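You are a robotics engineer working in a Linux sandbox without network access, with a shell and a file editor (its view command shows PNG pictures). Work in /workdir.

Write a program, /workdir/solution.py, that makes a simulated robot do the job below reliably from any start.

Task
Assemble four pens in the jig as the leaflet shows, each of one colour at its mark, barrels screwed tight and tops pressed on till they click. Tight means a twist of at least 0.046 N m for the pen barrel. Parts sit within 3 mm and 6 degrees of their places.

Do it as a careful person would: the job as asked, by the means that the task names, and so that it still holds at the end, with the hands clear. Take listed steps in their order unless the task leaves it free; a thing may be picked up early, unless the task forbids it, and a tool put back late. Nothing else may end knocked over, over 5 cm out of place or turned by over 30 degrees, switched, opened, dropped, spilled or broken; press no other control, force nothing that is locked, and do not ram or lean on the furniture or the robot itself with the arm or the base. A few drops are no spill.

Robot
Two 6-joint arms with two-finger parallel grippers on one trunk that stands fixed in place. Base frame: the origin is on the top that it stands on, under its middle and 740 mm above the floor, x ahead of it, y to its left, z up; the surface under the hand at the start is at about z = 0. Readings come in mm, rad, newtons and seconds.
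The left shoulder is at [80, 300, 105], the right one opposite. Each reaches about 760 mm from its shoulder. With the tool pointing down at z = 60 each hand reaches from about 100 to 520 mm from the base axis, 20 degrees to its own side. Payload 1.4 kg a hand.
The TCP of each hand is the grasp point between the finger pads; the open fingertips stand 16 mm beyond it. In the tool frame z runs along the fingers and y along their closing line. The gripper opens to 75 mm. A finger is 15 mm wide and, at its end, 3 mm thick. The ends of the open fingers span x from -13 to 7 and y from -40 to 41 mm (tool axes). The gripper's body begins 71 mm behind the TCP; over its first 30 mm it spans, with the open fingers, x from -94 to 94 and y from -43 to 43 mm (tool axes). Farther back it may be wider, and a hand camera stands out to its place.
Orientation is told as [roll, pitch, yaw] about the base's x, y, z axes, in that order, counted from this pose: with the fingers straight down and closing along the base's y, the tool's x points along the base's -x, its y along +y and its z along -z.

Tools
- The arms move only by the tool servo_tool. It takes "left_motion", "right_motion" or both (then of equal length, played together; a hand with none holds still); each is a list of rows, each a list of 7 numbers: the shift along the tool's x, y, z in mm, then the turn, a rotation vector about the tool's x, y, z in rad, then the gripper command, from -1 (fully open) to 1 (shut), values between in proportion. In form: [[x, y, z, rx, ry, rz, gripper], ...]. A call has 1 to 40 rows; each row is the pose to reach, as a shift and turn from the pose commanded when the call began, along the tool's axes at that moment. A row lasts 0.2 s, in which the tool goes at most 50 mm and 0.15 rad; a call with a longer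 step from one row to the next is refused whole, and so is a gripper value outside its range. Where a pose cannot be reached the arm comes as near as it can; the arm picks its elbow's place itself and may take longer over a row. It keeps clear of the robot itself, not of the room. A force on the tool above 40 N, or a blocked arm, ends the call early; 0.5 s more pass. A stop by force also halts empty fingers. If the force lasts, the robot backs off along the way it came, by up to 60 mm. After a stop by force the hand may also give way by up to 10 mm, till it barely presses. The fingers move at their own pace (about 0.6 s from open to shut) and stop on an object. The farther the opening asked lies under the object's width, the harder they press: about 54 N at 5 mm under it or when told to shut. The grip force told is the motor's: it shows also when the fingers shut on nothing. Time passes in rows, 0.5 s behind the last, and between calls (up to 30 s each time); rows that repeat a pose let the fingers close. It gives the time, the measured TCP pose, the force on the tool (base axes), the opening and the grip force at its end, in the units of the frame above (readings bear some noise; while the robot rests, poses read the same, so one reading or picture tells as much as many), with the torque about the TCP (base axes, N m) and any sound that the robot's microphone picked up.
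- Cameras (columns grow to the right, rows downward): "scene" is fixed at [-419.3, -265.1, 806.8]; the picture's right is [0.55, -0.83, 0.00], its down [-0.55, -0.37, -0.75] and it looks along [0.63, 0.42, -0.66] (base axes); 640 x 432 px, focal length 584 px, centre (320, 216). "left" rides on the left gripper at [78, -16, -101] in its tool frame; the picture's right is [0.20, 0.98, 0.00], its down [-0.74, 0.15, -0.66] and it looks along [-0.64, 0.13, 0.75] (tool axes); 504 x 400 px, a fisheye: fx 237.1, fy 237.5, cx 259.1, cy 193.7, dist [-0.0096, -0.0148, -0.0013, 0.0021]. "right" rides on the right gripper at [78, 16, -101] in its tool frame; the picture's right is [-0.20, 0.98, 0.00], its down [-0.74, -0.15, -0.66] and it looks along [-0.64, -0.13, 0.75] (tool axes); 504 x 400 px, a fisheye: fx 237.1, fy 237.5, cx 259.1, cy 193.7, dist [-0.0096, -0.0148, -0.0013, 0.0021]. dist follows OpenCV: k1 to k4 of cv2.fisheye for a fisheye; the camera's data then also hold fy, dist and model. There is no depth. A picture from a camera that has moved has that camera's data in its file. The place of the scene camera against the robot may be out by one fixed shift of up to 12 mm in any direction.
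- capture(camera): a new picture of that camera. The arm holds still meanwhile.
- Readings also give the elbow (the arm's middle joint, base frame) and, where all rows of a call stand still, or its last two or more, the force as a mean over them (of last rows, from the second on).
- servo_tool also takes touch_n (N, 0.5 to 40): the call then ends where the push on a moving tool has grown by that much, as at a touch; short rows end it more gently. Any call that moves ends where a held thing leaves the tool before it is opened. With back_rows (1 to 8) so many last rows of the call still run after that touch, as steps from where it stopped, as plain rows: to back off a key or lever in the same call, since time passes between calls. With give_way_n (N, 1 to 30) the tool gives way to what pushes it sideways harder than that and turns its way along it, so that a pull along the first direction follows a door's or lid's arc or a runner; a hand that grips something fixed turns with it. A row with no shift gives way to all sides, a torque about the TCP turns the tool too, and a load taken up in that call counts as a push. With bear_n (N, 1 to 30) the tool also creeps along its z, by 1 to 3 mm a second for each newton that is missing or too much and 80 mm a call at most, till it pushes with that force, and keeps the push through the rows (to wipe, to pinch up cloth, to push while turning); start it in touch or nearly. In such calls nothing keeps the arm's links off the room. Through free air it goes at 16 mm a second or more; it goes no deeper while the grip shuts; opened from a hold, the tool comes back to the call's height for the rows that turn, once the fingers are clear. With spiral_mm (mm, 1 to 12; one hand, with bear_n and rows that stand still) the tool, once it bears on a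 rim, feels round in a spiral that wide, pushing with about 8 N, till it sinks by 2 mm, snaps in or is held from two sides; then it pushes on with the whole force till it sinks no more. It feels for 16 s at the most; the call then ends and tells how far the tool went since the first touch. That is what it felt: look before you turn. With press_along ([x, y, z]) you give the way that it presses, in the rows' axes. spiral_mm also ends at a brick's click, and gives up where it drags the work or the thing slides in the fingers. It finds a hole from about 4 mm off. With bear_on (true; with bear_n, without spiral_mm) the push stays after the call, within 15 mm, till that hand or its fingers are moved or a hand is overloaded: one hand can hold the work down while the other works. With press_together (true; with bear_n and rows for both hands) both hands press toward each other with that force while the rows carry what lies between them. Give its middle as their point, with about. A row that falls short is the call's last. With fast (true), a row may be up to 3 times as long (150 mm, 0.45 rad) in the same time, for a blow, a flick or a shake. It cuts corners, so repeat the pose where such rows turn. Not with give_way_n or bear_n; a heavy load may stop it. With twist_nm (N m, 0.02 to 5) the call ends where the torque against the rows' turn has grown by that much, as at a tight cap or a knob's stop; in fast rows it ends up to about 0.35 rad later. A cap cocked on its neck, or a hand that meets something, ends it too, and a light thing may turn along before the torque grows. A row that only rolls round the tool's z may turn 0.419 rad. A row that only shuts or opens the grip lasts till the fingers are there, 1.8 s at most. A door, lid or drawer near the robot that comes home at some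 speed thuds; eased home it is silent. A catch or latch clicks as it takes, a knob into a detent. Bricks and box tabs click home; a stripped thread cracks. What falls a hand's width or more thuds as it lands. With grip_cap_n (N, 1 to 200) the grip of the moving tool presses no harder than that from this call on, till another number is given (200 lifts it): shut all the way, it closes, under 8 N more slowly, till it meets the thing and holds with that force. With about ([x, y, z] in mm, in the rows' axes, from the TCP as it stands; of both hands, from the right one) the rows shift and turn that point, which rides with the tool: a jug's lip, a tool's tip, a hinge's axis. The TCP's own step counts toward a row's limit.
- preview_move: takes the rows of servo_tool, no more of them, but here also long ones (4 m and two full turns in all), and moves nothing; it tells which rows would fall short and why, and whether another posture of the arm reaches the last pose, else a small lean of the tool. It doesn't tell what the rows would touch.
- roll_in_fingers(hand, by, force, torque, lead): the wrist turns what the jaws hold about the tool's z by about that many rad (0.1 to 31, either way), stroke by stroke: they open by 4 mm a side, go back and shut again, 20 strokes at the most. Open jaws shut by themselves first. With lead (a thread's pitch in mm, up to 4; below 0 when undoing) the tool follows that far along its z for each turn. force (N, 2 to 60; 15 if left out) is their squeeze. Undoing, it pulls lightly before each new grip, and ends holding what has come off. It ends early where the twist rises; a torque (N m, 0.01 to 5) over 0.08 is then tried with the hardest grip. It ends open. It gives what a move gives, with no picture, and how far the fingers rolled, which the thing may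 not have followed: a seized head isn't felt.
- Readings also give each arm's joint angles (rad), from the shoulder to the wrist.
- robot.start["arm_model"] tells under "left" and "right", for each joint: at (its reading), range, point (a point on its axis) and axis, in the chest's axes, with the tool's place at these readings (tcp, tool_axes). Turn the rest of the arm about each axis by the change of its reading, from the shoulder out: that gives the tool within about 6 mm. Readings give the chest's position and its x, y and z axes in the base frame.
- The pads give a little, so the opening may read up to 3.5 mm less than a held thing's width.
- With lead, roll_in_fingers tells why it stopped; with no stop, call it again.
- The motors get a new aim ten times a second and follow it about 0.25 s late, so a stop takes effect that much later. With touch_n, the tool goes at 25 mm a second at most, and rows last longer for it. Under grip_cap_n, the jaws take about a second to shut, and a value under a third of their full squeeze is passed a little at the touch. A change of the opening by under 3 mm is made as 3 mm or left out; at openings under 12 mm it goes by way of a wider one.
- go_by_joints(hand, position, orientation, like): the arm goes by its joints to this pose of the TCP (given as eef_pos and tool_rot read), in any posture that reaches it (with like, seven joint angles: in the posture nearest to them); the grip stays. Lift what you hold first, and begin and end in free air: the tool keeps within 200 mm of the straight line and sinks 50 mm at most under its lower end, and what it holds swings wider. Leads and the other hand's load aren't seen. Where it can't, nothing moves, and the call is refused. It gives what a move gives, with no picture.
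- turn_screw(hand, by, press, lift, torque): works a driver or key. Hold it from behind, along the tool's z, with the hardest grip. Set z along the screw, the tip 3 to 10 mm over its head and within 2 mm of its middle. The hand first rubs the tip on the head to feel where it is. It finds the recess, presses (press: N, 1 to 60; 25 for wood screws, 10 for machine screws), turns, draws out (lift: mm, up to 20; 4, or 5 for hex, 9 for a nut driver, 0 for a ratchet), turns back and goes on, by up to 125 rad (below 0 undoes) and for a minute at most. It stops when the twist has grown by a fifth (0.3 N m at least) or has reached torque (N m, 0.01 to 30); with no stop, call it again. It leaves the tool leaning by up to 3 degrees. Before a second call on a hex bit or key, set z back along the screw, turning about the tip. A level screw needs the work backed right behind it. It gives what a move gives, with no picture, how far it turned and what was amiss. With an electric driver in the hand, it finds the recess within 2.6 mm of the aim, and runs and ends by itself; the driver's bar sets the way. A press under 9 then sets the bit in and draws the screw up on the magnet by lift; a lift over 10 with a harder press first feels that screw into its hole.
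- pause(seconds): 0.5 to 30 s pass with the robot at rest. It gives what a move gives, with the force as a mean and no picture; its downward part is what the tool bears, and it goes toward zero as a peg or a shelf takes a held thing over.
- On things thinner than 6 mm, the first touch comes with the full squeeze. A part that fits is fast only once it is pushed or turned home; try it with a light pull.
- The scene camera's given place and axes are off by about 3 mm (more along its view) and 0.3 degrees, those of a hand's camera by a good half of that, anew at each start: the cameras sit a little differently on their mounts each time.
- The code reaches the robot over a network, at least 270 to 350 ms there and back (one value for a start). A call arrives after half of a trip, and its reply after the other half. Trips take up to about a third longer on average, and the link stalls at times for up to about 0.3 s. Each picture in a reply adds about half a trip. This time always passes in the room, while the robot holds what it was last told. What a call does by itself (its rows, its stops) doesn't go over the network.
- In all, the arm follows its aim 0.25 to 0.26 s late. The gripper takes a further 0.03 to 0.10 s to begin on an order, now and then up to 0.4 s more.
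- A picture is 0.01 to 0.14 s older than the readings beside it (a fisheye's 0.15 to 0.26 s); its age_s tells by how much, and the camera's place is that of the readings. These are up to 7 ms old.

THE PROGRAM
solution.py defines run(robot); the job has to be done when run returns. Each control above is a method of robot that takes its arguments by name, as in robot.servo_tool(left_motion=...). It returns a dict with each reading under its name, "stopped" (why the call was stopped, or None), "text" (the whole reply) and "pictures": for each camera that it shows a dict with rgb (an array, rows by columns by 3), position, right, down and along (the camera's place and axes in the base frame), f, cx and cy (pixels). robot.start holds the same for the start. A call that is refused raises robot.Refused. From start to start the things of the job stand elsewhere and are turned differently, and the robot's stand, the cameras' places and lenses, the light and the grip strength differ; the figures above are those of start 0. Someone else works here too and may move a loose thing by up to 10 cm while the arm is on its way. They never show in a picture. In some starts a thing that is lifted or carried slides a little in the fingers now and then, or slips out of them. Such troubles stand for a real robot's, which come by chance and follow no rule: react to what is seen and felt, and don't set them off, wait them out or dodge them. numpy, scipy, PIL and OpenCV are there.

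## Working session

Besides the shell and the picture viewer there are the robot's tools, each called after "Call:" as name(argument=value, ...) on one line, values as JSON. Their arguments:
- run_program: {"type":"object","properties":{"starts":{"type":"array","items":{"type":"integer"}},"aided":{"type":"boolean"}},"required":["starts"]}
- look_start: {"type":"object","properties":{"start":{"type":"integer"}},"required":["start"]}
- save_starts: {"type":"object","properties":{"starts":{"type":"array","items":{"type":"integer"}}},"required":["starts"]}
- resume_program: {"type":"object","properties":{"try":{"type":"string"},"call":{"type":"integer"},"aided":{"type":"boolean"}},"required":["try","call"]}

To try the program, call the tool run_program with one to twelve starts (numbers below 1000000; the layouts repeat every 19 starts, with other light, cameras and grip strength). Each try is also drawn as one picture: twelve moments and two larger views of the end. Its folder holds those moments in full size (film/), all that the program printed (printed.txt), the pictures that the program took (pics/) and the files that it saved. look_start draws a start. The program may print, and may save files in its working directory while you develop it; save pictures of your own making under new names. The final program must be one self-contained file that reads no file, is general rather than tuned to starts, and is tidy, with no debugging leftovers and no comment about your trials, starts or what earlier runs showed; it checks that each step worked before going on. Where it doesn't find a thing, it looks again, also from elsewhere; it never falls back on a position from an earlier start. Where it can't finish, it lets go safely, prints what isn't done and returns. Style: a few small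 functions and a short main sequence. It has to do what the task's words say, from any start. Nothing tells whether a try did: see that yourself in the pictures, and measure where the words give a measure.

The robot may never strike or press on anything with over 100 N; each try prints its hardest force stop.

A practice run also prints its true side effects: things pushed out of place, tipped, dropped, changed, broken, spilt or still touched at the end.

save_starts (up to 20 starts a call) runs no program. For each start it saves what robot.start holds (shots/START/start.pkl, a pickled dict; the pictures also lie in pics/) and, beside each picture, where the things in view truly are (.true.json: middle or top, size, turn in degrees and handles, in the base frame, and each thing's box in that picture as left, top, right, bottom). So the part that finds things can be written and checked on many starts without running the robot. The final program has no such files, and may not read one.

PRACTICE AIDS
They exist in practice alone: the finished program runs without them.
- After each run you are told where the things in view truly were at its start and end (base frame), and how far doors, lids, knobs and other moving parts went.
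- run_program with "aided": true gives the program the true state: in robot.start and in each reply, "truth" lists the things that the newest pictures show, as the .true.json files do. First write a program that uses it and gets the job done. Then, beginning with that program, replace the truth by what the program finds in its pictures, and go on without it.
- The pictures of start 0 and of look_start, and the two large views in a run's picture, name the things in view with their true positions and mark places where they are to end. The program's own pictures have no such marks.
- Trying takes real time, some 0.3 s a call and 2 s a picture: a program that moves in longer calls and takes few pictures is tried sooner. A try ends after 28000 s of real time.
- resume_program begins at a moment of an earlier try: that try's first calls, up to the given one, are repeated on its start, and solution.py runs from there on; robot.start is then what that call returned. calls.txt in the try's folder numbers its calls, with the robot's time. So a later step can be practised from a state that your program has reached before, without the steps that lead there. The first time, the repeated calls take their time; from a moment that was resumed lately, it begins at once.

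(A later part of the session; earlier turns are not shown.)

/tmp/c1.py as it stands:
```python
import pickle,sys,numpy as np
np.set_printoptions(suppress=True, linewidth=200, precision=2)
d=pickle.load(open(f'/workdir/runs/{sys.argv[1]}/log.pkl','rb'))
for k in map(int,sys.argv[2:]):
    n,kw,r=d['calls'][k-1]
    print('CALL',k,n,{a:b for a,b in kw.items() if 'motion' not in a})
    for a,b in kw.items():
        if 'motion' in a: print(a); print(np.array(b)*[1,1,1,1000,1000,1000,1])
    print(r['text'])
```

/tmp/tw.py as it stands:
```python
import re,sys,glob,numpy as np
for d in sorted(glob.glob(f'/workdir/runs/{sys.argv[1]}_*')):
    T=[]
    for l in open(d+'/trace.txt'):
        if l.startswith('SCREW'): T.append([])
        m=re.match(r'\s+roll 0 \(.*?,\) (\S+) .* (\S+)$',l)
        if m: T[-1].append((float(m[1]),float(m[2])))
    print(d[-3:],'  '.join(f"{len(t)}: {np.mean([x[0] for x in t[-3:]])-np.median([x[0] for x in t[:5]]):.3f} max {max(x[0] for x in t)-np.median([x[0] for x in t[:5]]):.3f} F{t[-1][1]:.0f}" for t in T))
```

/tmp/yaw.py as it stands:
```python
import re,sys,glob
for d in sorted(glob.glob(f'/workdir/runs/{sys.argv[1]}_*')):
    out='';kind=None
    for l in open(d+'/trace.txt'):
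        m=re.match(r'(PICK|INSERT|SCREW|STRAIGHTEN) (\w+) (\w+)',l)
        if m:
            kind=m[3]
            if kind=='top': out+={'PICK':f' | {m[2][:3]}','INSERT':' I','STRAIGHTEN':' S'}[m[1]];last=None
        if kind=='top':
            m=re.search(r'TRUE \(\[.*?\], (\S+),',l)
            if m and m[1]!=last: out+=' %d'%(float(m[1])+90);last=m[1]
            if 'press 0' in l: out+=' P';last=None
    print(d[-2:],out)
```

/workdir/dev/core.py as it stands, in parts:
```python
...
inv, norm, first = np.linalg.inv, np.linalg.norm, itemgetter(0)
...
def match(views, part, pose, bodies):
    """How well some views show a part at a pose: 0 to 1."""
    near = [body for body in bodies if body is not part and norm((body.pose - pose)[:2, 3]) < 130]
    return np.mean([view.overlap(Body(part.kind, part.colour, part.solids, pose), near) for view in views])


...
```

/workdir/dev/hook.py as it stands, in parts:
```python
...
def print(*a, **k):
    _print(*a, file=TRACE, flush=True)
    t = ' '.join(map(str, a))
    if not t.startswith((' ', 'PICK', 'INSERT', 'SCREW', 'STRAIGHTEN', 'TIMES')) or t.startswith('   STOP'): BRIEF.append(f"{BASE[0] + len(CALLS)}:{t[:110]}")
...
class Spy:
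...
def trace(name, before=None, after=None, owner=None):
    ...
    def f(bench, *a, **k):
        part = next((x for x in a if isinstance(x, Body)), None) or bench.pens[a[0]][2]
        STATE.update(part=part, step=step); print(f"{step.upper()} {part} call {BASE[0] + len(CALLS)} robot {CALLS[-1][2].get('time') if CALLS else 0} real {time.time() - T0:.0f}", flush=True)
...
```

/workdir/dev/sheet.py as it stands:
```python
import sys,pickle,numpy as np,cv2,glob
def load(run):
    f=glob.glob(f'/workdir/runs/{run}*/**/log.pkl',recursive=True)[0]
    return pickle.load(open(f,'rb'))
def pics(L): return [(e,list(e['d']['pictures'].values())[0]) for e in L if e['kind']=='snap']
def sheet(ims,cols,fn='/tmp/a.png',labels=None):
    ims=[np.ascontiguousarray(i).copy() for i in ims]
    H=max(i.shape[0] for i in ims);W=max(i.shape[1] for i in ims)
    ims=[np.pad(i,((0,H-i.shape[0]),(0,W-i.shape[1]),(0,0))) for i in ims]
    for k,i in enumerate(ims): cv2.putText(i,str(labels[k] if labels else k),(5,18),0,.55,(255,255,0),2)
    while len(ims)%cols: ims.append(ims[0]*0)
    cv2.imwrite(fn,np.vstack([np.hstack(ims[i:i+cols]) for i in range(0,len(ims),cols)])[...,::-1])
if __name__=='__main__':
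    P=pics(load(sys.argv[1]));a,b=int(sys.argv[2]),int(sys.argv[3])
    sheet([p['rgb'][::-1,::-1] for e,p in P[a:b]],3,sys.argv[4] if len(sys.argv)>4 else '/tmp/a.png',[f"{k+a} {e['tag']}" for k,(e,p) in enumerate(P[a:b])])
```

```bash
cd /workdir; grep -ih "crack" runs/022*/trace.txt | head; grep -h HARD runs/022*/trace.txt | sed 's/np.float64//g' | cut -c1-200; python3 /tmp/tw.py 022 >/dev/null; for s in 108 162; do echo == $s; grep -n -m1 -B12 -A16 "STOP" runs/022_start$s/trace.txt | grep -v "truth left\|truth right" | cut -c1-250; done; python3 /tmp/yaw.py 022
```

```text
  HARD blue barrel left [{'grip': -87.0, 'barrel': -95.0}, ((0.081), 55.1), ((0.054), 54.5), ((0.087), 54.8)] {'grip': -86.0, 'barrel': -94.0}
  HARD red barrel left [{'grip': -87.0, 'barrel': -104.0}, ((0.043), 54.9), ((0.025), 54.8), ((0.042), 55.6)] {'grip': -87.0, 'barrel': -104.0}
  HARD green barrel left [{'grip': -86.0, 'barrel': -51.0}, ((0.012), 54.9), ((0.034), 55.3), ((0.014), 55.2)] {'grip': -87.0, 'barrel': -52.0}
  HARD black barrel right [{'grip': -90.0, 'barrel': -81.0}, ((0.13), 55.3), ((0.146), 55.3), ((0.136), 54.7)] {'grip': -87.0, 'barrel': -78.0}
  HARD blue barrel left [{'grip': -146.0, 'barrel': -51.0}, ((0.041), 53.5), ((0.048), 53.9), ((0.028), 54.3)] {'grip': -147.0, 'barrel': -51.0}
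  HARD red barrel left [{'grip': -87.0, 'barrel': -65.0}, ((0.115), 54.0), ((0.118), 54.1), ((0.102), 54.0)] {'grip': -89.0, 'barrel': -67.0}
  HARD green barrel right [{'grip': -90.0, 'barrel': -83.0}, ((0.126), 54.2), ((0.107), 53.7), ((0.107), 53.7)] {'grip': -87.0, 'barrel': -80.0}
  HARD black barrel right [{'grip': -88.0, 'barrel': -76.0}, ((0.104), 54.2), ((0.133), 53.7), ((0.144), 54.3)] {'grip': -87.0, 'barrel': -75.0}
  HARD blue barrel left [{'grip': -89.0, 'barrel': -53.0}, ((0.076), 53.2), ((0.064), 53.0), ((0.067), 53.0)] {'grip': -87.0, 'barrel': -51.0}
  HARD red barrel left [{'grip': -26.0, 'barrel': -64.0}, ((0.093), 53.2), ((0.117), 53.1), ((0.122), 52.9)] {'grip': -28.0, 'barrel': -65.0}
  HARD green barrel right [{'grip': -90.0, 'barrel': -82.0}, ((0.144), 52.9), ((0.121), 53.0), ((0.147), 52.9)] {'grip': -88.0, 'barrel': -80.0}
  HARD black barrel right [{'grip': -90.0, 'barrel': -89.0}, ((0.129), 52.9), ((0.142), 52.8), ((0.155), 53.3)] {'grip': -88.0, 'barrel': -86.0}
  HARD blue barrel left [{'grip': -90.0, 'barrel': -47.0}, ((-0.012), 52.9), ((-0.046), 52.9), ((-0.01), 53.6)] {'grip': -87.0, 'barrel': -44.0}
  HARD red barrel left [{'grip': -27.0, 'barrel': -57.0}, ((-0.012), 52.9), ((-0.005), 52.7), ((-0.038), 53.0)] {'grip': -33.0, 'barrel': -63.0}
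  HARD green barrel right [{'grip': -88.0, 'barrel': -62.0}, ((0.039), 53.0), ((0.061), 53.0), ((0.068), 52.8)] {'grip': -89.0, 'barrel': -63.0}
  HARD black barrel right [{'grip': -26.0, 'barrel': -57.0}, ((-0.012), 53.1), ((-0.004), 53.4), ((0.012), 52.5)] {'grip': -28.0, 'barrel': -59.0}
  HARD blue barrel left [{'grip': -86.0, 'barrel': -86.0}, ((0.033), 55.0), ((0.075), 54.9), ((0.046), 55.0)] {'grip': -87.0, 'barrel': -86.0}
  HARD red barrel left [{'grip': -29.0, 'barrel': -100.0}, ((0.079), 54.5), ((0.096), 54.8), ((0.12), 55.2)] {'grip': -27.0, 'barrel': -97.0}
  HARD green barrel left [{'grip': -89.0, 'barrel': -65.0}, ((0.134), 55.2), ((0.114), 55.1), ((0.152), 54.9)] {'grip': -87.0, 'barrel': -63.0}
  HARD black barrel right [{'grip': -88.0, 'barrel': -62.0}, ((0.113), 55.1), ((0.085), 55.0), ((0.094), 54.7)] {'grip': -90.0, 'barrel': -63.0}
  HARD blue barrel left [{'grip': -146.0, 'barrel': -49.0}, ((0.063), 56.8), ((0.081), 56.9), ((0.025), 57.1)] {'grip': -148.0, 'barrel': -51.0}
  HARD red barrel left [{'grip': -29.0, 'barrel': -70.0}, ((0.187), 57.2), ((0.168), 56.5), ((0.152), 56.9)] {'grip': -29.0, 'barrel': -71.0}
  HARD green barrel right [{'grip': -89.0, 'barrel': -78.0}, ((0.164), 56.9), ((0.15), 57.0), ((0.167), 57.4)] {'grip': -88.0, 'barrel': -77.0}
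  HARD black barrel right [{'grip': -93.0, 'barrel': -77.0}, ((0.169), 56.8), ((0.16), 57.0), ((0.115), 57.5)] {'grip': -86.0, 'barrel': -71.0}
  HARD blue barrel left [{'grip': -92.0, 'barrel': -59.0}, ((0.05), 51.6), ((0.045), 51.5), ((0.043), 51.2)] {'grip': -86.0, 'barrel': -53.0}
  HARD red barrel left [{'grip': -28.0, 'barrel': -58.0}, ((0.065), 50.8), ((0.076), 51.2), ((0.022), 50.8)] {'grip': -27.0, 'barrel': -56.0}
  HARD green barrel right [{'grip': -89.0, 'barrel': -73.0}, ((0.153), 51.7), ((0.119), 51.4), ((0.167), 50.9)] {'grip': -89.0, 'barrel': -73.0}
  HARD black barrel right [{'grip': -26.0, 'barrel': -70.0}, ((0.164), 50.8), ((0.12), 50.9), ((0.146), 50.9)] {'grip': -26.0, 'barrel': -70.0}
  HARD blue barrel left [{'grip': -88.0, 'barrel': -56.0}, ((0.024), 53.1), ((0.03), 53.0), ((0.039), 52.7)] {'grip': -94.0, 'barrel': -62.0}
  HARD red barrel left [{'grip': -28.0, 'barrel': -62.0}, ((0.044), 52.9), ((0.05), 53.4), ((0.059), 52.6)] {'grip': -27.0, 'barrel': -61.0}
  HARD green barrel right [{'grip': -93.0, 'barrel': -56.0}, ((0.059), 53.1), ((0.071), 52.8), ((0.071), 53.3)] {'grip': -89.0, 'barrel': -52.0}
  HARD black barrel right [{'grip': -26.0, 'barrel': -76.0}, ((0.148), 53.0), ((0.186), 53.7), ((0.176), 53.9)] {'grip': -27.0, 'barrel': -78.0}
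== 108
70-    settle [ 0.81 -0.52 -0.97] [-0.1   1.75  2.69 -7.64 -0.77  0.83]
71-  look 22 call 92 sup 21/290 miss [ 1.2  -1.55 -0.71] foot 3.0 lean [-0. -0.] off [22. 17. -4. 12. 59. 42.] sock  TRUE ([205.0, 255.0, 33.0], -80.0, 0, [3.0, 63.0])
72-    settle [-0.27  0.38 -0.35] [-2.13  0.93  0.97  0.42 -0.9  -2.41]
73-  look 23 call 94 sup 24/295 miss [-0.47  0.2  -0.63] foot 3.0 lean [-0. -0.] off [23. 16. -2. 10. 59. 43.] sock  TRUE ([205.0, 255.0, 33.0], -80.0, 0, [3.0, 63.0])
74-    grip (0, 25) 13.4 21.3
75-INSERT red grip call 96 robot 297.9 real 282
76-  look 24 call 103 sup 39/1185 miss [-1.34  3.48 15.97] lean [ 0.02 -0.  ] hold [-0.9  -0.26 -1.36] [-0.11  0.01] pen [0. 0.] foot 50.0 TRUE ([229.0, 101.0, 79.0], -74.0, 1, [49.0, 109.0])
77-    settle [-0.23 -1.63  0.83] [ 2.65  3.12 -6.64  2.74 -2.    4.09]
78-    settle [-0.05 -0.51  0.05] [-0.34  0.86 -1.15 -0.28 -2.42  1.12]
79-  look 25 call 107 sup 43/1146 miss [-0.57  0.3   4.77] lean [ 0.02 -0.02] hold [-0.81 -0.35 -0.55] [-0.13  0.01] pen [0. 0.] foot 38.8 TRUE ([230.0, 98.0, 69.0], -74.0, 0, [39.0, 99.0])
80-  lower 25 got 24.2 off [-1.06  0.53] F [-1.6, -0.3, -0.9] w 13.4
81-  lower 18 got 18.2 off [-0.61  0.47] F [0.2, 0.0, -0.5] w 13.2
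82:   STOP servo_tool stopped in row 14 (left hand): the force on the tool passed its limit at 40 N (the readings are from after the stop); the commanded pose is now the measured one
83-red grip: the left arm did not get through: stopped in row 14 (left hand): the force on the tool passed its limit at 40 N (the readings are from after the stop); the commanded pose is now the measured one
84-  truth scene [('pen grip', [305.0, 255.0, 33.0], -90.0, 0), ('pen grip', [230.0, 98.0, 36.0], -91.0, 0), ('pen grip', [230.0, 42.0, 34.0], -88.0, 2), ('pen grip', [230.0, -14.0, 34.0], -90.0, 1)]
87-INSERT red grip call 114 robot 342.3 real 312
88-  look 27 call 119 sup 40/1158 miss [-4.63  6.5  12.15] lean [ 0.04 -0.08] hold [ 0.37 -0.16 -2.72] [-0.2 -0. ] pen [0. 0.] foot 46.1 TRUE ([227.0, 102.0, 76.0], -91.0, 2, [45.0, 106.0])
89-    settle [ 0.41  1.09 -2.26] [-1.79  7.94  1.35  0.13  3.59  1.21]
90-    settle [-0.57  1.47  1.06] [-2.6  -7.78  3.12  3.13 -1.84 -2.99]
91-    settle [-0.34 -0.45  0.63] [ 1.11 -3.37  0.74 -1.11 -1.63 -0.24]
92-  look 28 call 124 sup 46/1151 miss [-0.89 -1.05  6.13] lean [-0.   -0.01] hold [ 0.25 -0.1  -2.39] [-0.21 -0.01] pen [0. 0.] foot 40.1 TRUE ([229.0, 97.0, 70.0], -91.0, 3, [40.0, 100.0])
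93-  lower 25 got 24.4 off [0.16 0.43] F [-1.2, 0.8, -1.5] w 12.1
94-  lower 18 got 17.6 off [-0.22  1.05] F [-2.3, 2.2, -2.2] w 12.1
95-  lower 0 got 5.6 off [-0.82 -0.22] F [-2.7, 2.8, 2.0] w 12.1
96-    grip (36,) 35.9 0.0
97-  look 29 call 131 sup 43/1047 miss [ 9.27  4.19 21.81] foot 4.0 lean [-0.01  0.01] off [ 9. 10.  2. 16. 59. 28.] sock [-0.17  0.24] TRUE ([230.0, 98.0, 34.0], -90.0, 2, [4.0, 64.0])
98-  match [0.74 0.77 0.71 0.65 0.6  0.56 0.53 0.51 0.5  0.45 0.39 0.33]
== 162
395-    roll 36 () -0.207 [ 1.2  -0.39  1.16] [ -0.  -9.   4.  -5.   1. -21.] 35.5 0.1
396-    roll 32 () -0.187 [ 0.83 -0.32  0.04] [ -0.   0.   0.   3.   3. -19.] 32.6 0.1
397-    roll 0 (200,) 0.148 [-0.16 -1.1   2.32] [  4.  -7.  -4.   5.   8. -15.] 12.5 53.0
398-    roll 32 () -0.215 [ 1.52 -0.53 -0.62] [ -1.  -2.   5.  -2.   6. -21.] 32.3 0.0
399-    roll 0 (200,) 0.186 [ 0.43 -1.27  1.93] [ -3.  -4.  -4.   4.   0. -19.] 12.5 53.7
400-    roll 32 () -0.201 [ 1.04  0.06 -0.06] [ -2.  -1.   2.  -0.   1. -20.] 32.3 0.1
401-    roll 0 (200,) 0.176 [ 0.23 -0.93  2.06] [  1.  -2.  -7.   6.   5. -18.] 12.5 53.9
402-    roll 36 () -0.15 [ 0.49 -0.45  1.99] [  3. -10.   2.  -2.   5. -15.] 36.5 0.0
403-  HARD black barrel right [{'grip': -26.0, 'barrel': -76.0}, (np.float64(0.148), 53.0), (np.float64(0.186), 53.7), (np.float64(0.176), 53.9)] {'grip': -27.0, 'barrel': -78.0}
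404-PICK blue top call 558 robot None real 1320
405-  plan [('left', 28, -69), ('left', 28, -89), ('left', 33, -109)]
406-  look 98 call 563 sup 22/142 miss [17.07  4.19 29.01] foot 15.0 lean [-0.  0.] off [ -4.   5.   1. -36. -14.  37.] sock  TRUE ([155.0, -232.0, 42.0], -90.0, 0, [15.0, 69.0])
407:   STOP servo_tool stopped in row 5 (left hand): the force on the tool passed its limit at 40 N (the readings are from after the stop); the commanded pose is now the measured one
408-blue top: the left arm did not get through: stopped in row 5 (left hand): the force on the tool passed its limit at 40 N (the readings are from after the stop); the commanded pose is now the measured one
409-  truth scene [('pen top', [155.0, -232.0, 42.0], -90.0, 0), ('pen top', [255.0, -232.0, 42.0], -90.0, 0), ('pen top', [205.0, -232.0, 42.0], -90.0, 0), ('pen top', [305.0, -232.0, 42.0], -90.0, 0)]
412-PICK blue top call 567 robot None real 1339
413-  plan [('left', 28, -69), ('left', 30, -89), ('left', 33, -109)]
414-  look 100 call 571 sup 21/132 miss [12.99 -3.07 31.97] foot 15.0 lean [-0.  0.] off [ -4.  -0.  11. -44.  -9.  35.] sock  TRUE ([155.0, -232.0, 42.0], -90.0, 0, [15.0, 69.0])
415-    settle [0.69 0.22 2.48] [ -1.37   5.09 -20.17  19.81   0.24   1.32]
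416-  look 101 call 573 sup 19/120 miss [ 0.85 -1.79  1.92] foot 15.0 lean [-0.  0.] off [ -6.  -5.  23. -55.  -7.  36.] sock  TRUE ([155.0, -232.0, 42.0], -90.0, 0, [15.0, 69.0])
417-    settle [-0.58  0.44 -1.32] [ 0.61 -1.92  8.35 -5.79 -1.01 -0.49]
418-  look 102 call 575 sup 19/117 miss [-0.83  0.79 -0.7 ] foot 15.0 lean [0. 0.] off [ -6. -10.  31. -64.  -9.  34.] sock  TRUE ([155.0, -232.0, 42.0], -90.0, 0, [15.0, 69.0])
419-    settle [ 0.05  0.4  -0.79] [-0.58 -0.51  3.62 -1.89 -1.32 -0.91]
420-  look 103 call 577 sup 19/112 miss [-0.98  0.18 -0.49] foot 15.0 lean [0. 0.] off [ -5. -14.  40. -71.  -7.  35.] sock  TRUE ([155.0, -232.0, 42.0], -90.0, 0, [15.0, 69.0])
421-    grip (0, 50) 11.8 53.1
422-INSERT blue top call 579 robot 1803.7 real 1368
423-  look 104 call 585 sup 10/1336 miss [-4.97  2.05 41.47] lean [0.01 0.01] hold [ 0.04  0.05 -1.83] [-0.5  0. ] pen [0.44 0.68] foot 145.5 TRUE ([175.0, 103.0, 173.0], -90.0, 0, [146.0, 200.0])
08  | blu 0 I 1 0 P 0 | red 0 I 1 0 P 0 | gre 0 I 1 0 P -1 | bla 0 I 0 P -1
14  | blu 0 I 1 0 P -1 | red 0 I 0 -1 P -1 | gre 0 I 0 P -1 | bla 0 I 1 0 P 0
40  | blu 0 I 1 0 -1 P -1 | red 0 I 0 P -1 | gre 0 I 1 0 P -1 | bla 0 I 0 -1 P -1
43  | blu 0 I 1 0 P 1 | red 0 I 0 -1 P -1 | gre 0 I 0 -1 P -1 | bla 0 I 1 0 P 0 -1
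46  | blu 0 I 1 0 P 1 | red 0 I 1 0 P -1 | gre 0 I 0 -1 P -1 | bla 0 I 1 0 P 0
51  | blu 0 I 0 P 0 -1 | red 0 I 1 0 P -1 | gre 0 I 0 P 0 -1 | bla 0 I 1 0 P 0
55  | blu 0 I 1 0 P 0 | red 0 I 1 0 P 0 | gre 0 I -3 -5 P -5 -4 | bla 0 I 1 0 P 0 -1
62  | blu 0 | blu 0 I 0 P -1 0 | red 0 I 0 -1 P -1 -2 | gre 0 I 1 0 P -1 | bla 0 I 0 P -1
```

```bash
cd /workdir && python3 /tmp/c1.py 022_start162 564 | cut -c1-200 | (head -12; echo ...; tail -24); grep -h "lower 0 got" runs/02[012]*/trace.txt runs/019*/trace.txt | awk '{print int($4)}' | sort -n | uniq -c; cd dev; python3 - <<'E'
import cv2,glob,numpy as np
from sheet import sheet
F=sorted(glob.glob('/workdir/runs/022_start162/trouble*'))
sheet([cv2.resize(cv2.imread(f)[...,::-1],None,fx=1.3,fy=1.3) for f in F[:1]]+[cv2.resize(cv2.imread(f)[::-1,::-1,::-1],None,fx=1.3,fy=1.3) for f in F[1:]],3,'/tmp/a.png',[f[-20:] for f in F])
E
```

```text
CALL 564 servo_tool {}
left_motion
[[  2.5    0.64   4.98   1.77 -14.88  -5.14   0.04]
 [  5.97   0.71  12.37   2.42 -20.22  -7.4    0.04]
 [  9.44   0.78  19.75   3.07 -25.56  -9.65   0.04]
 [ 12.07  -5.36  25.77  -7.35  -1.64  26.57   0.04]
 [ 12.07  -5.36  25.77  -7.35  -1.64  26.57   0.04]
 [  8.59   5.11  18.66  10.86 -29.86 -36.65   0.04]
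 [  8.59   5.11  18.66  10.86 -29.86 -36.65   0.04]
 [ 11.88  -4.84  25.43  -6.44  -3.04  23.36   0.04]
 [ 11.88  -4.84  25.43  -6.44  -3.04  23.36   0.04]
 [  8.75   4.59  19.02   9.94 -28.44 -33.51   0.04]
...
     47 3
     88 4
     27 5
      5 6
      1 7
      2 8
      1 9
      1 14
      4 15
```

View /tmp/a.png

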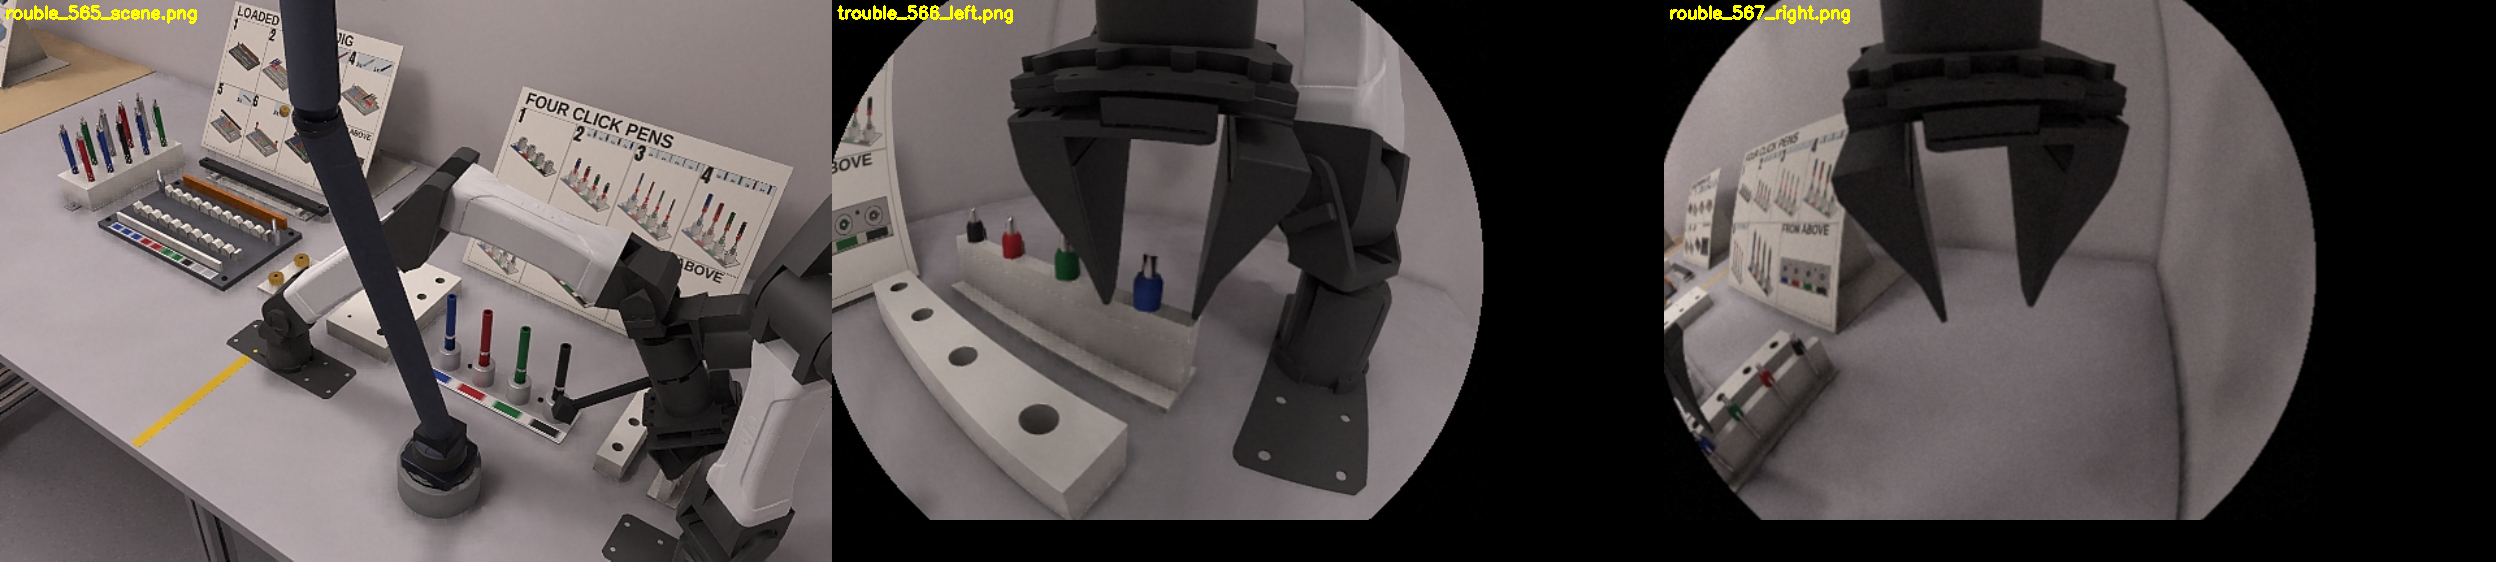

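```bash
cd /workdir && python3 /tmp/c1.py 022_start162 563 564 | grep -v "^ *\[" | cut -c1-200; python3 - <<'E'
import pickle,glob,numpy as np
np.set_printoptions(suppress=True, linewidth=200, precision=1)
for d in sorted(glob.glob('/workdir/runs/02[12]*')):
    C=pickle.load(open(d+'/log.pkl','rb'))['calls'];o=[]
    for k,(n,kw,r) in enumerate(C):
        if n=='servo_tool':
            s='left' if 'left_motion' in kw else 'right';f=np.linalg.norm(r[s+'_wrist_force'])
            if f>22: o.append((k+1,s[0],round(f),np.round(r[s+'_eef_pos']).tolist()))
    print(d[-12:],o[:6])
E
```

```text
CALL 563 capture {'camera': 'left'}
taken
CALL 564 servo_tool {}
left_motion
time: 1764.9
left_eef_pos: [158.8, -214.5, 63.8]
left_tool_rot: [0.04, -0.443, -1.281]
left_wrist_force: [-0.2, 2.4, -0.3]
left_ft_torque: [-0.08, -0.02, -0.03]
left_grip_width: 36.2
left_gripper_force: 0.1
left_joint angles: [1.401, 0.803, 0.0, 0.962, 0.941, 1.663, 0.108]
left_elbow: [95.0, 93.0, 287.9]
right_eef_pos: [297.8, -445.3, 163.1]
right_tool_rot: [0.059, -0.384, 0.518]
right_wrist_force: [0.1, -0.6, -0.2]
right_ft_torque: [-0.04, -0.04, 0.0]
right_grip_width: 36.5
right_gripper_force: 0.0
right_joint angles: [-0.634, 0.003, 0.0, 1.658, 1.375, 1.197, -1.141]
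right_elbow: [77.1, -312.1, 369.0]
left joints allow a turn about the tool's z of: [0.175, -1.92]
chest position: [0.1, 0.0, 104.8]
chest axes: [[1.0, 0.0, 0.0], [0.0, 1.0, 0.0], [0.0, 0.0, 1.0]]
stops so far: 1, the hardest at 40 N
stopped in row 5 (left hand): the force on the tool passed its limit at 40 N (the readings are from after the stop); the commanded pose is now the measured one
021_start100 []
021_start101 []
021_start105 []
021_start107 []
021_start108 []
021_start114 []
021_start117 []
021_start121 []
021_start123 []
021_start128 []
021_start129 []
021_start131 []
022_start108 []
022_start114 []
022_start140 []
022_start143 []
022_start146 []
022_start151 []
022_start155 []
022_start162 []
```

```bash
cd /workdir && python3 - <<'E'
import re,glob,numpy as np
for d in sorted(glob.glob('/workdir/runs/019*')+glob.glob('/workdir/runs/020*')+glob.glob('/workdir/runs/022*')):
    out='';st=None
    for l in open(d+'/trace.txt'):
        if l.startswith('  grip ['): out+=l.split(']')[-2][1:]+' '+l.split('[')[2][:-2].replace("'",'')+' ::'
        m=re.match(r'(PICK|INSERT) (\w+) (\w+)',l)
        if m:
            st=m[1] if m[3]=='grip' else None
            if st=='PICK': out+=f' | {m[2][:3]}';got=False
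        if st=='PICK':
            m=re.match(r'\s+grip \(0, 25\) (\S+)',l)
            if m: out+=' w'+m[1]
        if st=='INSERT':
            m=re.search(r'TRUE \(\[.*?\], (\S+),',l)
            if m and not got: out+=' e%d'%((float(m[1])+90+30)%60-30);got=True
            m=re.search(r'lower 0 got (\S+)',l)
            if m and float(m[1])>7: out+=' STUCK'
            if 'passed its' in l and 'STOP' in l: out+=' STOP'
    print(d[-11:],out)
E
```

```text
019_start22 [ 6.6  31.56 11.68 18.34 red, black, blue, green :: | bla w12.3 e-1 | gre w12.3 e1 | red w12.2 e-2 | blu w12.2 e1
019_start25 [12.28 24.79 53.74 15.07 red, black, blue, green :: | bla w12.2 e-1 | gre w12.2 e-1 | red w12.2 e-1 | blu w12.2 e-3
019_start27 [ 8.07 24.7  57.24 25.85 red, black, blue, green :: | bla w12.1 e-3 STUCK | gre w12.4 e-1 | red w12.4 e0 | blu w12.1 e0
019_start28 [ 6.99 32.15  1.03 27.06 red, black, blue, green :: | bla w12.2 e-1 | gre w12.2 e-1 | red w12.1 e-2 | blu w12.2 e0
019_start29 [ 3.32 30.22 12.34 20.12 red, black, blue, green :: | bla w12.2 e-1 | gre w12.2 e0 | red w12.2 e-2 | blu w12.9 e1
019_start31 [ 4.65 26.39 52.27 19.01 red, black, blue, green :: | bla w12.3 e1 | gre w12.3 e-1 | red w12.3 e0 | blu w12.1 e3
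019_start40 [ 7.99 11.68 56.32 20.92 red, black, blue, green :: | bla w13.3 e17 STUCK | gre w12.2 e-1 | red w12.2 e1 | blu w12.2 e-1
019_start41 [ 5.59 31.73 58.29 18.17 red, black, blue, green :: | bla w12.2 e-1 | gre w12.2 e1 | red w12.2 e-1 | blu w12.2 e-2
019_start44 [ 8.47 22.71 52.18 16.07 red, black, blue, green :: | bla w12.3 e-2 | gre w12.3 e0 | red w12.3 e0 | blu w12.0 e1
019_start45 [17.63 30.47 57.52 24.67 red, black, blue, green :: | bla w12.2 e0 | gre w12.2 e0 | red w12.2 e-3 | blu w12.2 e2
019_start50 [ 7.67 28.19 33.46 23.1  red, black, blue, green :: | bla w12.3 e0 | gre w12.2 e-2 | red w12.2 e0 | blu w13.6 e25 STUCK
019_start51 [ 9.76 30.43  0.24  8.59 red, black, blue, green :: | bla w12.2 e-1 | gre w12.2 e-2 | red w12.2 e0 | blu w12.2 e0
020_start25 [13.4  20.98 53.31 16.48 red, black, blue, green :: | bla w12.2 e2 | gre w12.2 e0 | red w12.2 e-2 | blu w12.2 e-1
020_start27 [ 9.01 24.97 56.58 27.44 red, black, blue, green :: | bla w12.1 e-3 | gre w12.1 e1 | red w12.4 e0 | blu w12.2 e1
020_start28 [ 7.65 29.72  1.76 27.15 red, black, blue, green :: | bla w12.2 e0 | gre w12.2 e0 | red w12.2 e0 | blu w12.1 e0
020_start45 [18.26 30.94 55.05 57.27 red, black, blue, green :: | bla w12.2 e1 | gre w13.7 e23 STUCK | red w13.0 e11 | blu w13.0 e12
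020_start60 [ 9.58 31.52 59.45 19.11 red, black, blue, green :: | bla w12.2 e0 | gre w12.4 e-1 | red w12.4 e0 | blu w12.2 e1
020_start62 [ 8.12 13.28  2.15 18.22 red, black, blue, green :: | bla w13.1 e14 STUCK | gre w12.2 e-1 | red w12.2 e0 | blu w12.2 e0
020_start63 [ 7.04 26.72 57.42 16.6  red, black, blue, green :: | bla w12.2 e-1 | gre w12.2 e0 | red w12.2 e-1 | blu w12.2 e-1
020_start66 [25.04 30.62  0.73 25.62 red, black, blue, green :: | bla w12.2 e0 | gre w12.2 e2 | red w13.2 e-14 STOP | blu w12.2 e-2
020_start67 [59.76 29.86  0.12 17.59 red, black, blue, green :: | bla w12.2 e0 | gre w12.2 e-2 | red w13.0 e9 | blu w12.2 e0
020_start69 [10.29 31.41  0.42 26.73 red, black, blue, green :: | bla w12.4 e-2 | gre w12.8 e-3 | red w12.4 e0 | blu w12.2 e-2
020_start70 [10.63 29.64 56.91  6.9  red, black, blue, green :: | bla w12.2 e0 | gre w13.0 e13 | red w12.2 e-1 | blu w12.2 e-2
020_start71 [19.86 30.91  0.18 16.54 red, black, blue, green :: | bla w12.2 e0 | gre w12.2 e0 | red w12.3 e1 | blu w12.2 e0
22_start108 [53.09 31.3  58.02 10.66 red, black, blue, green :: | bla w12.1 e-1 | gre w13.2 e-14 | red w13.4 e16 STOP | blu w12.1 e-2
22_start114 [17.75 29.93 55.34 56.63 red, black, blue, green :: | bla w12.2 e0 | gre w13.7 e22 STUCK | red w12.2 e-2 | blu w12.2 e-1
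22_start140 [20.27 29.21 57.07 16.23 red, black, blue, green :: | bla w12.2 e0 | gre w12.3 e-2 | red w12.9 e-10 | blu w12.1 e1
22_start143 [ 4.01 31.04 59.06 21.03 red, black, blue, green :: | bla w12.2 e0 | gre w12.2 e0 | red w12.2 e-2 | blu w12.2 e0
22_start146 [ 5.97 29.19 56.14 11.96 red, black, blue, green :: | bla w12.2 e0 | gre w12.8 e-2 | red w12.8 e9 | blu w12.2 e-2
22_start151 [19.27 31.91 55.39 28.61 red, black, blue, green :: | bla w12.2 e-1 | gre w12.2 e1 | red w12.2 e-1 | blu w12.7 e0
22_start155 [ 7.36 28.64 58.39 21.43 red, black, blue, green :: | bla w12.2 e1 | gre w12.2 e0 | red w12.2 e-1 | blu w12.2 e-2
22_start162 [ 3.62 29.42  1.17 19.14 red, black, blue, green :: | bla w12.2 e-1 | gre w12.2 e0 | red w12.2 e-3 | blu w12.2 e-1
```

```bash
cd /workdir/dev && ls -la . src && cat build.py && wc -l src/*.py
```

```text
.:
total 35404
drwxr-xr-x 6 agent agent     4096 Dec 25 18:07 .
drwxr-xr-x 7 agent agent     4096 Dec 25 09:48 ..
-rw-r--r-- 1 agent agent     1221 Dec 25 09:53 a1.py
-rw-r--r-- 1 agent agent     1158 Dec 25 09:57 a2.py
-rw-r--r-- 1 agent agent     1280 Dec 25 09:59 a3.py
-rw-r--r-- 1 agent agent     1880 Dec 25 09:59 a4.py
-rw-r--r-- 1 agent agent      933 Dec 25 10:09 a5.py
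-rw-r--r-- 1 agent agent     2168 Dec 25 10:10 a6.py
-rw-r--r-- 1 agent agent     2324 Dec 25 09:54 base.py
-rw-r--r-- 1 agent agent     1583 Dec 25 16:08 bias.py
-rw-r--r-- 1 agent agent      283 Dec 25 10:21 build.py
-rw-r--r-- 1 agent agent    58993 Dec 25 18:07 core.py
-rw-r--r-- 1 agent agent     3053 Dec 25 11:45 dbg.py
-rw-r--r-- 1 agent agent     5027 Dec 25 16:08 dry.py
-rw-r--r-- 1 agent agent     3721 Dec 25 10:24 e1.py
-rw-r--r-- 1 agent agent     8241 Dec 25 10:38 e2.py
-rw-r--r-- 1 agent agent     9092 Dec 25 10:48 e3.py
-rw-r--r-- 1 agent agent     8934 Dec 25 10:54 e4.py
-rw-r--r-- 1 agent agent     9965 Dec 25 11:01 e5.py
-rw-r--r-- 1 agent agent    10444 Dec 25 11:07 e6.py
-rw-r--r-- 1 agent agent    10085 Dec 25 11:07 e7.py
-rw-r--r-- 1 agent agent     1035 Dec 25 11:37 e8.py
-rw-r--r-- 1 agent agent      286 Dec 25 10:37 ed.py
-rw-r--r-- 1 agent agent     3715 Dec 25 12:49 exp_barrel.py
-rw-r--r-- 1 agent agent     1137 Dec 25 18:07 hard.py
-rw-r--r-- 1 agent agent     8048 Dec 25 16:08 hook.py
-rw-r--r-- 1 agent agent     1558 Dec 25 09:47 kin.py
-rw-r--r-- 1 agent agent     1025 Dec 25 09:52 m1.py
-rw-r--r-- 1 agent agent 35879871 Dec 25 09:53 m2.pkl
-rw-r--r-- 1 agent agent     2733 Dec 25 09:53 m2.py
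-rw-r--r-- 1 agent agent     3594 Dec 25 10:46 p1.py
-rw-r--r-- 1 agent agent     8667 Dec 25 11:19 p2.py
-rw-r--r-- 1 agent agent      317 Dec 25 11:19 p3.py
-rw-r--r-- 1 agent agent      870 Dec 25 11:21 p4.py
-rw-r--r-- 1 agent agent     1145 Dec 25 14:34 replay.py
-rw-r--r-- 1 agent agent     1001 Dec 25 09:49 sheet.py
drwxr-xr-x 2 agent agent     4096 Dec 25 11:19 src
drwxr-xr-x 2 agent agent     4096 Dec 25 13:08 src_015
drwxr-xr-x 2 agent agent     4096 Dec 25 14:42 src_017
drwxr-xr-x 2 agent agent     4096 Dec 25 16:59 src_020
-rw-r--r-- 1 agent agent      896 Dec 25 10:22 t1.py
-rw-r--r-- 1 agent agent      413 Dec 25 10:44 t10.py
-rw-r--r-- 1 agent agent     1426 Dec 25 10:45 t11.py
-rw-r--r-- 1 agent agent     1221 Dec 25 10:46 t12.py
-rw-r--r-- 1 agent agent     1029 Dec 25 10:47 t13.py
-rw-r--r-- 1 agent agent      609 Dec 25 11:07 t14.py
-rw-r--r-- 1 agent agent      976 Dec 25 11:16 t15.py
-rw-r--r-- 1 agent agent      467 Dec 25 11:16 t16.py
-rw-r--r-- 1 agent agent      703 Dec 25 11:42 t17.py
-rw-r--r-- 1 agent agent      567 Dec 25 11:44 t18.py
-rw-r--r-- 1 agent agent      411 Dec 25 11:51 t19.py
-rw-r--r-- 1 agent agent      515 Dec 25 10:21 t2.py
-rw-r--r-- 1 agent agent     1921 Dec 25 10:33 t3.py
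-rw-r--r-- 1 agent agent     1051 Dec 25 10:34 t4.py
-rw-r--r-- 1 agent agent      905 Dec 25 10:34 t5.py
-rw-r--r-- 1 agent agent      625 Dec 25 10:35 t6.py
-rw-r--r-- 1 agent agent      996 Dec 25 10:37 t7.py
-rw-r--r-- 1 agent agent      528 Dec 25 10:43 t8.py
-rw-r--r-- 1 agent agent       45 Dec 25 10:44 t9.py
-rw-r--r-- 1 agent agent     4255 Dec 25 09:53 vis.py
-rw-r--r-- 1 agent agent      217 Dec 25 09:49 z.py

src:
total 72
drwxr-xr-x 2 agent agent  4096 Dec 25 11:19 .
drwxr-xr-x 6 agent agent  4096 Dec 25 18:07 ..
-rw-r--r-- 1 agent agent  6489 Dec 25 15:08 1_geometry.py
-rw-r--r-- 1 agent agent 11672 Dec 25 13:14 2_vision.py
-rw-r--r-- 1 agent agent 11417 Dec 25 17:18 3_arm.py
-rw-r--r-- 1 agent agent 13387 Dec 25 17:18 4_bench.py
-rw-r--r-- 1 agent agent 16028 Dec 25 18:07 5_job.py
import sys,glob
src=''.join(open(f).read() for f in sorted(glob.glob('/workdir/dev/src/*.py')))
open('/workdir/dev/core.py','w').write(src)
extra=''.join('\n\n'+open('/workdir/dev/'+f).read() for f in sys.argv[1:])
open('/workdir/solution.py','w').write(src.rstrip('\n')+'\n'+extra)
  184 src/1_geometry.py
  210 src/2_vision.py
  231 src/3_arm.py
  267 src/4_bench.py
  381 src/5_job.py
 1273 total
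```

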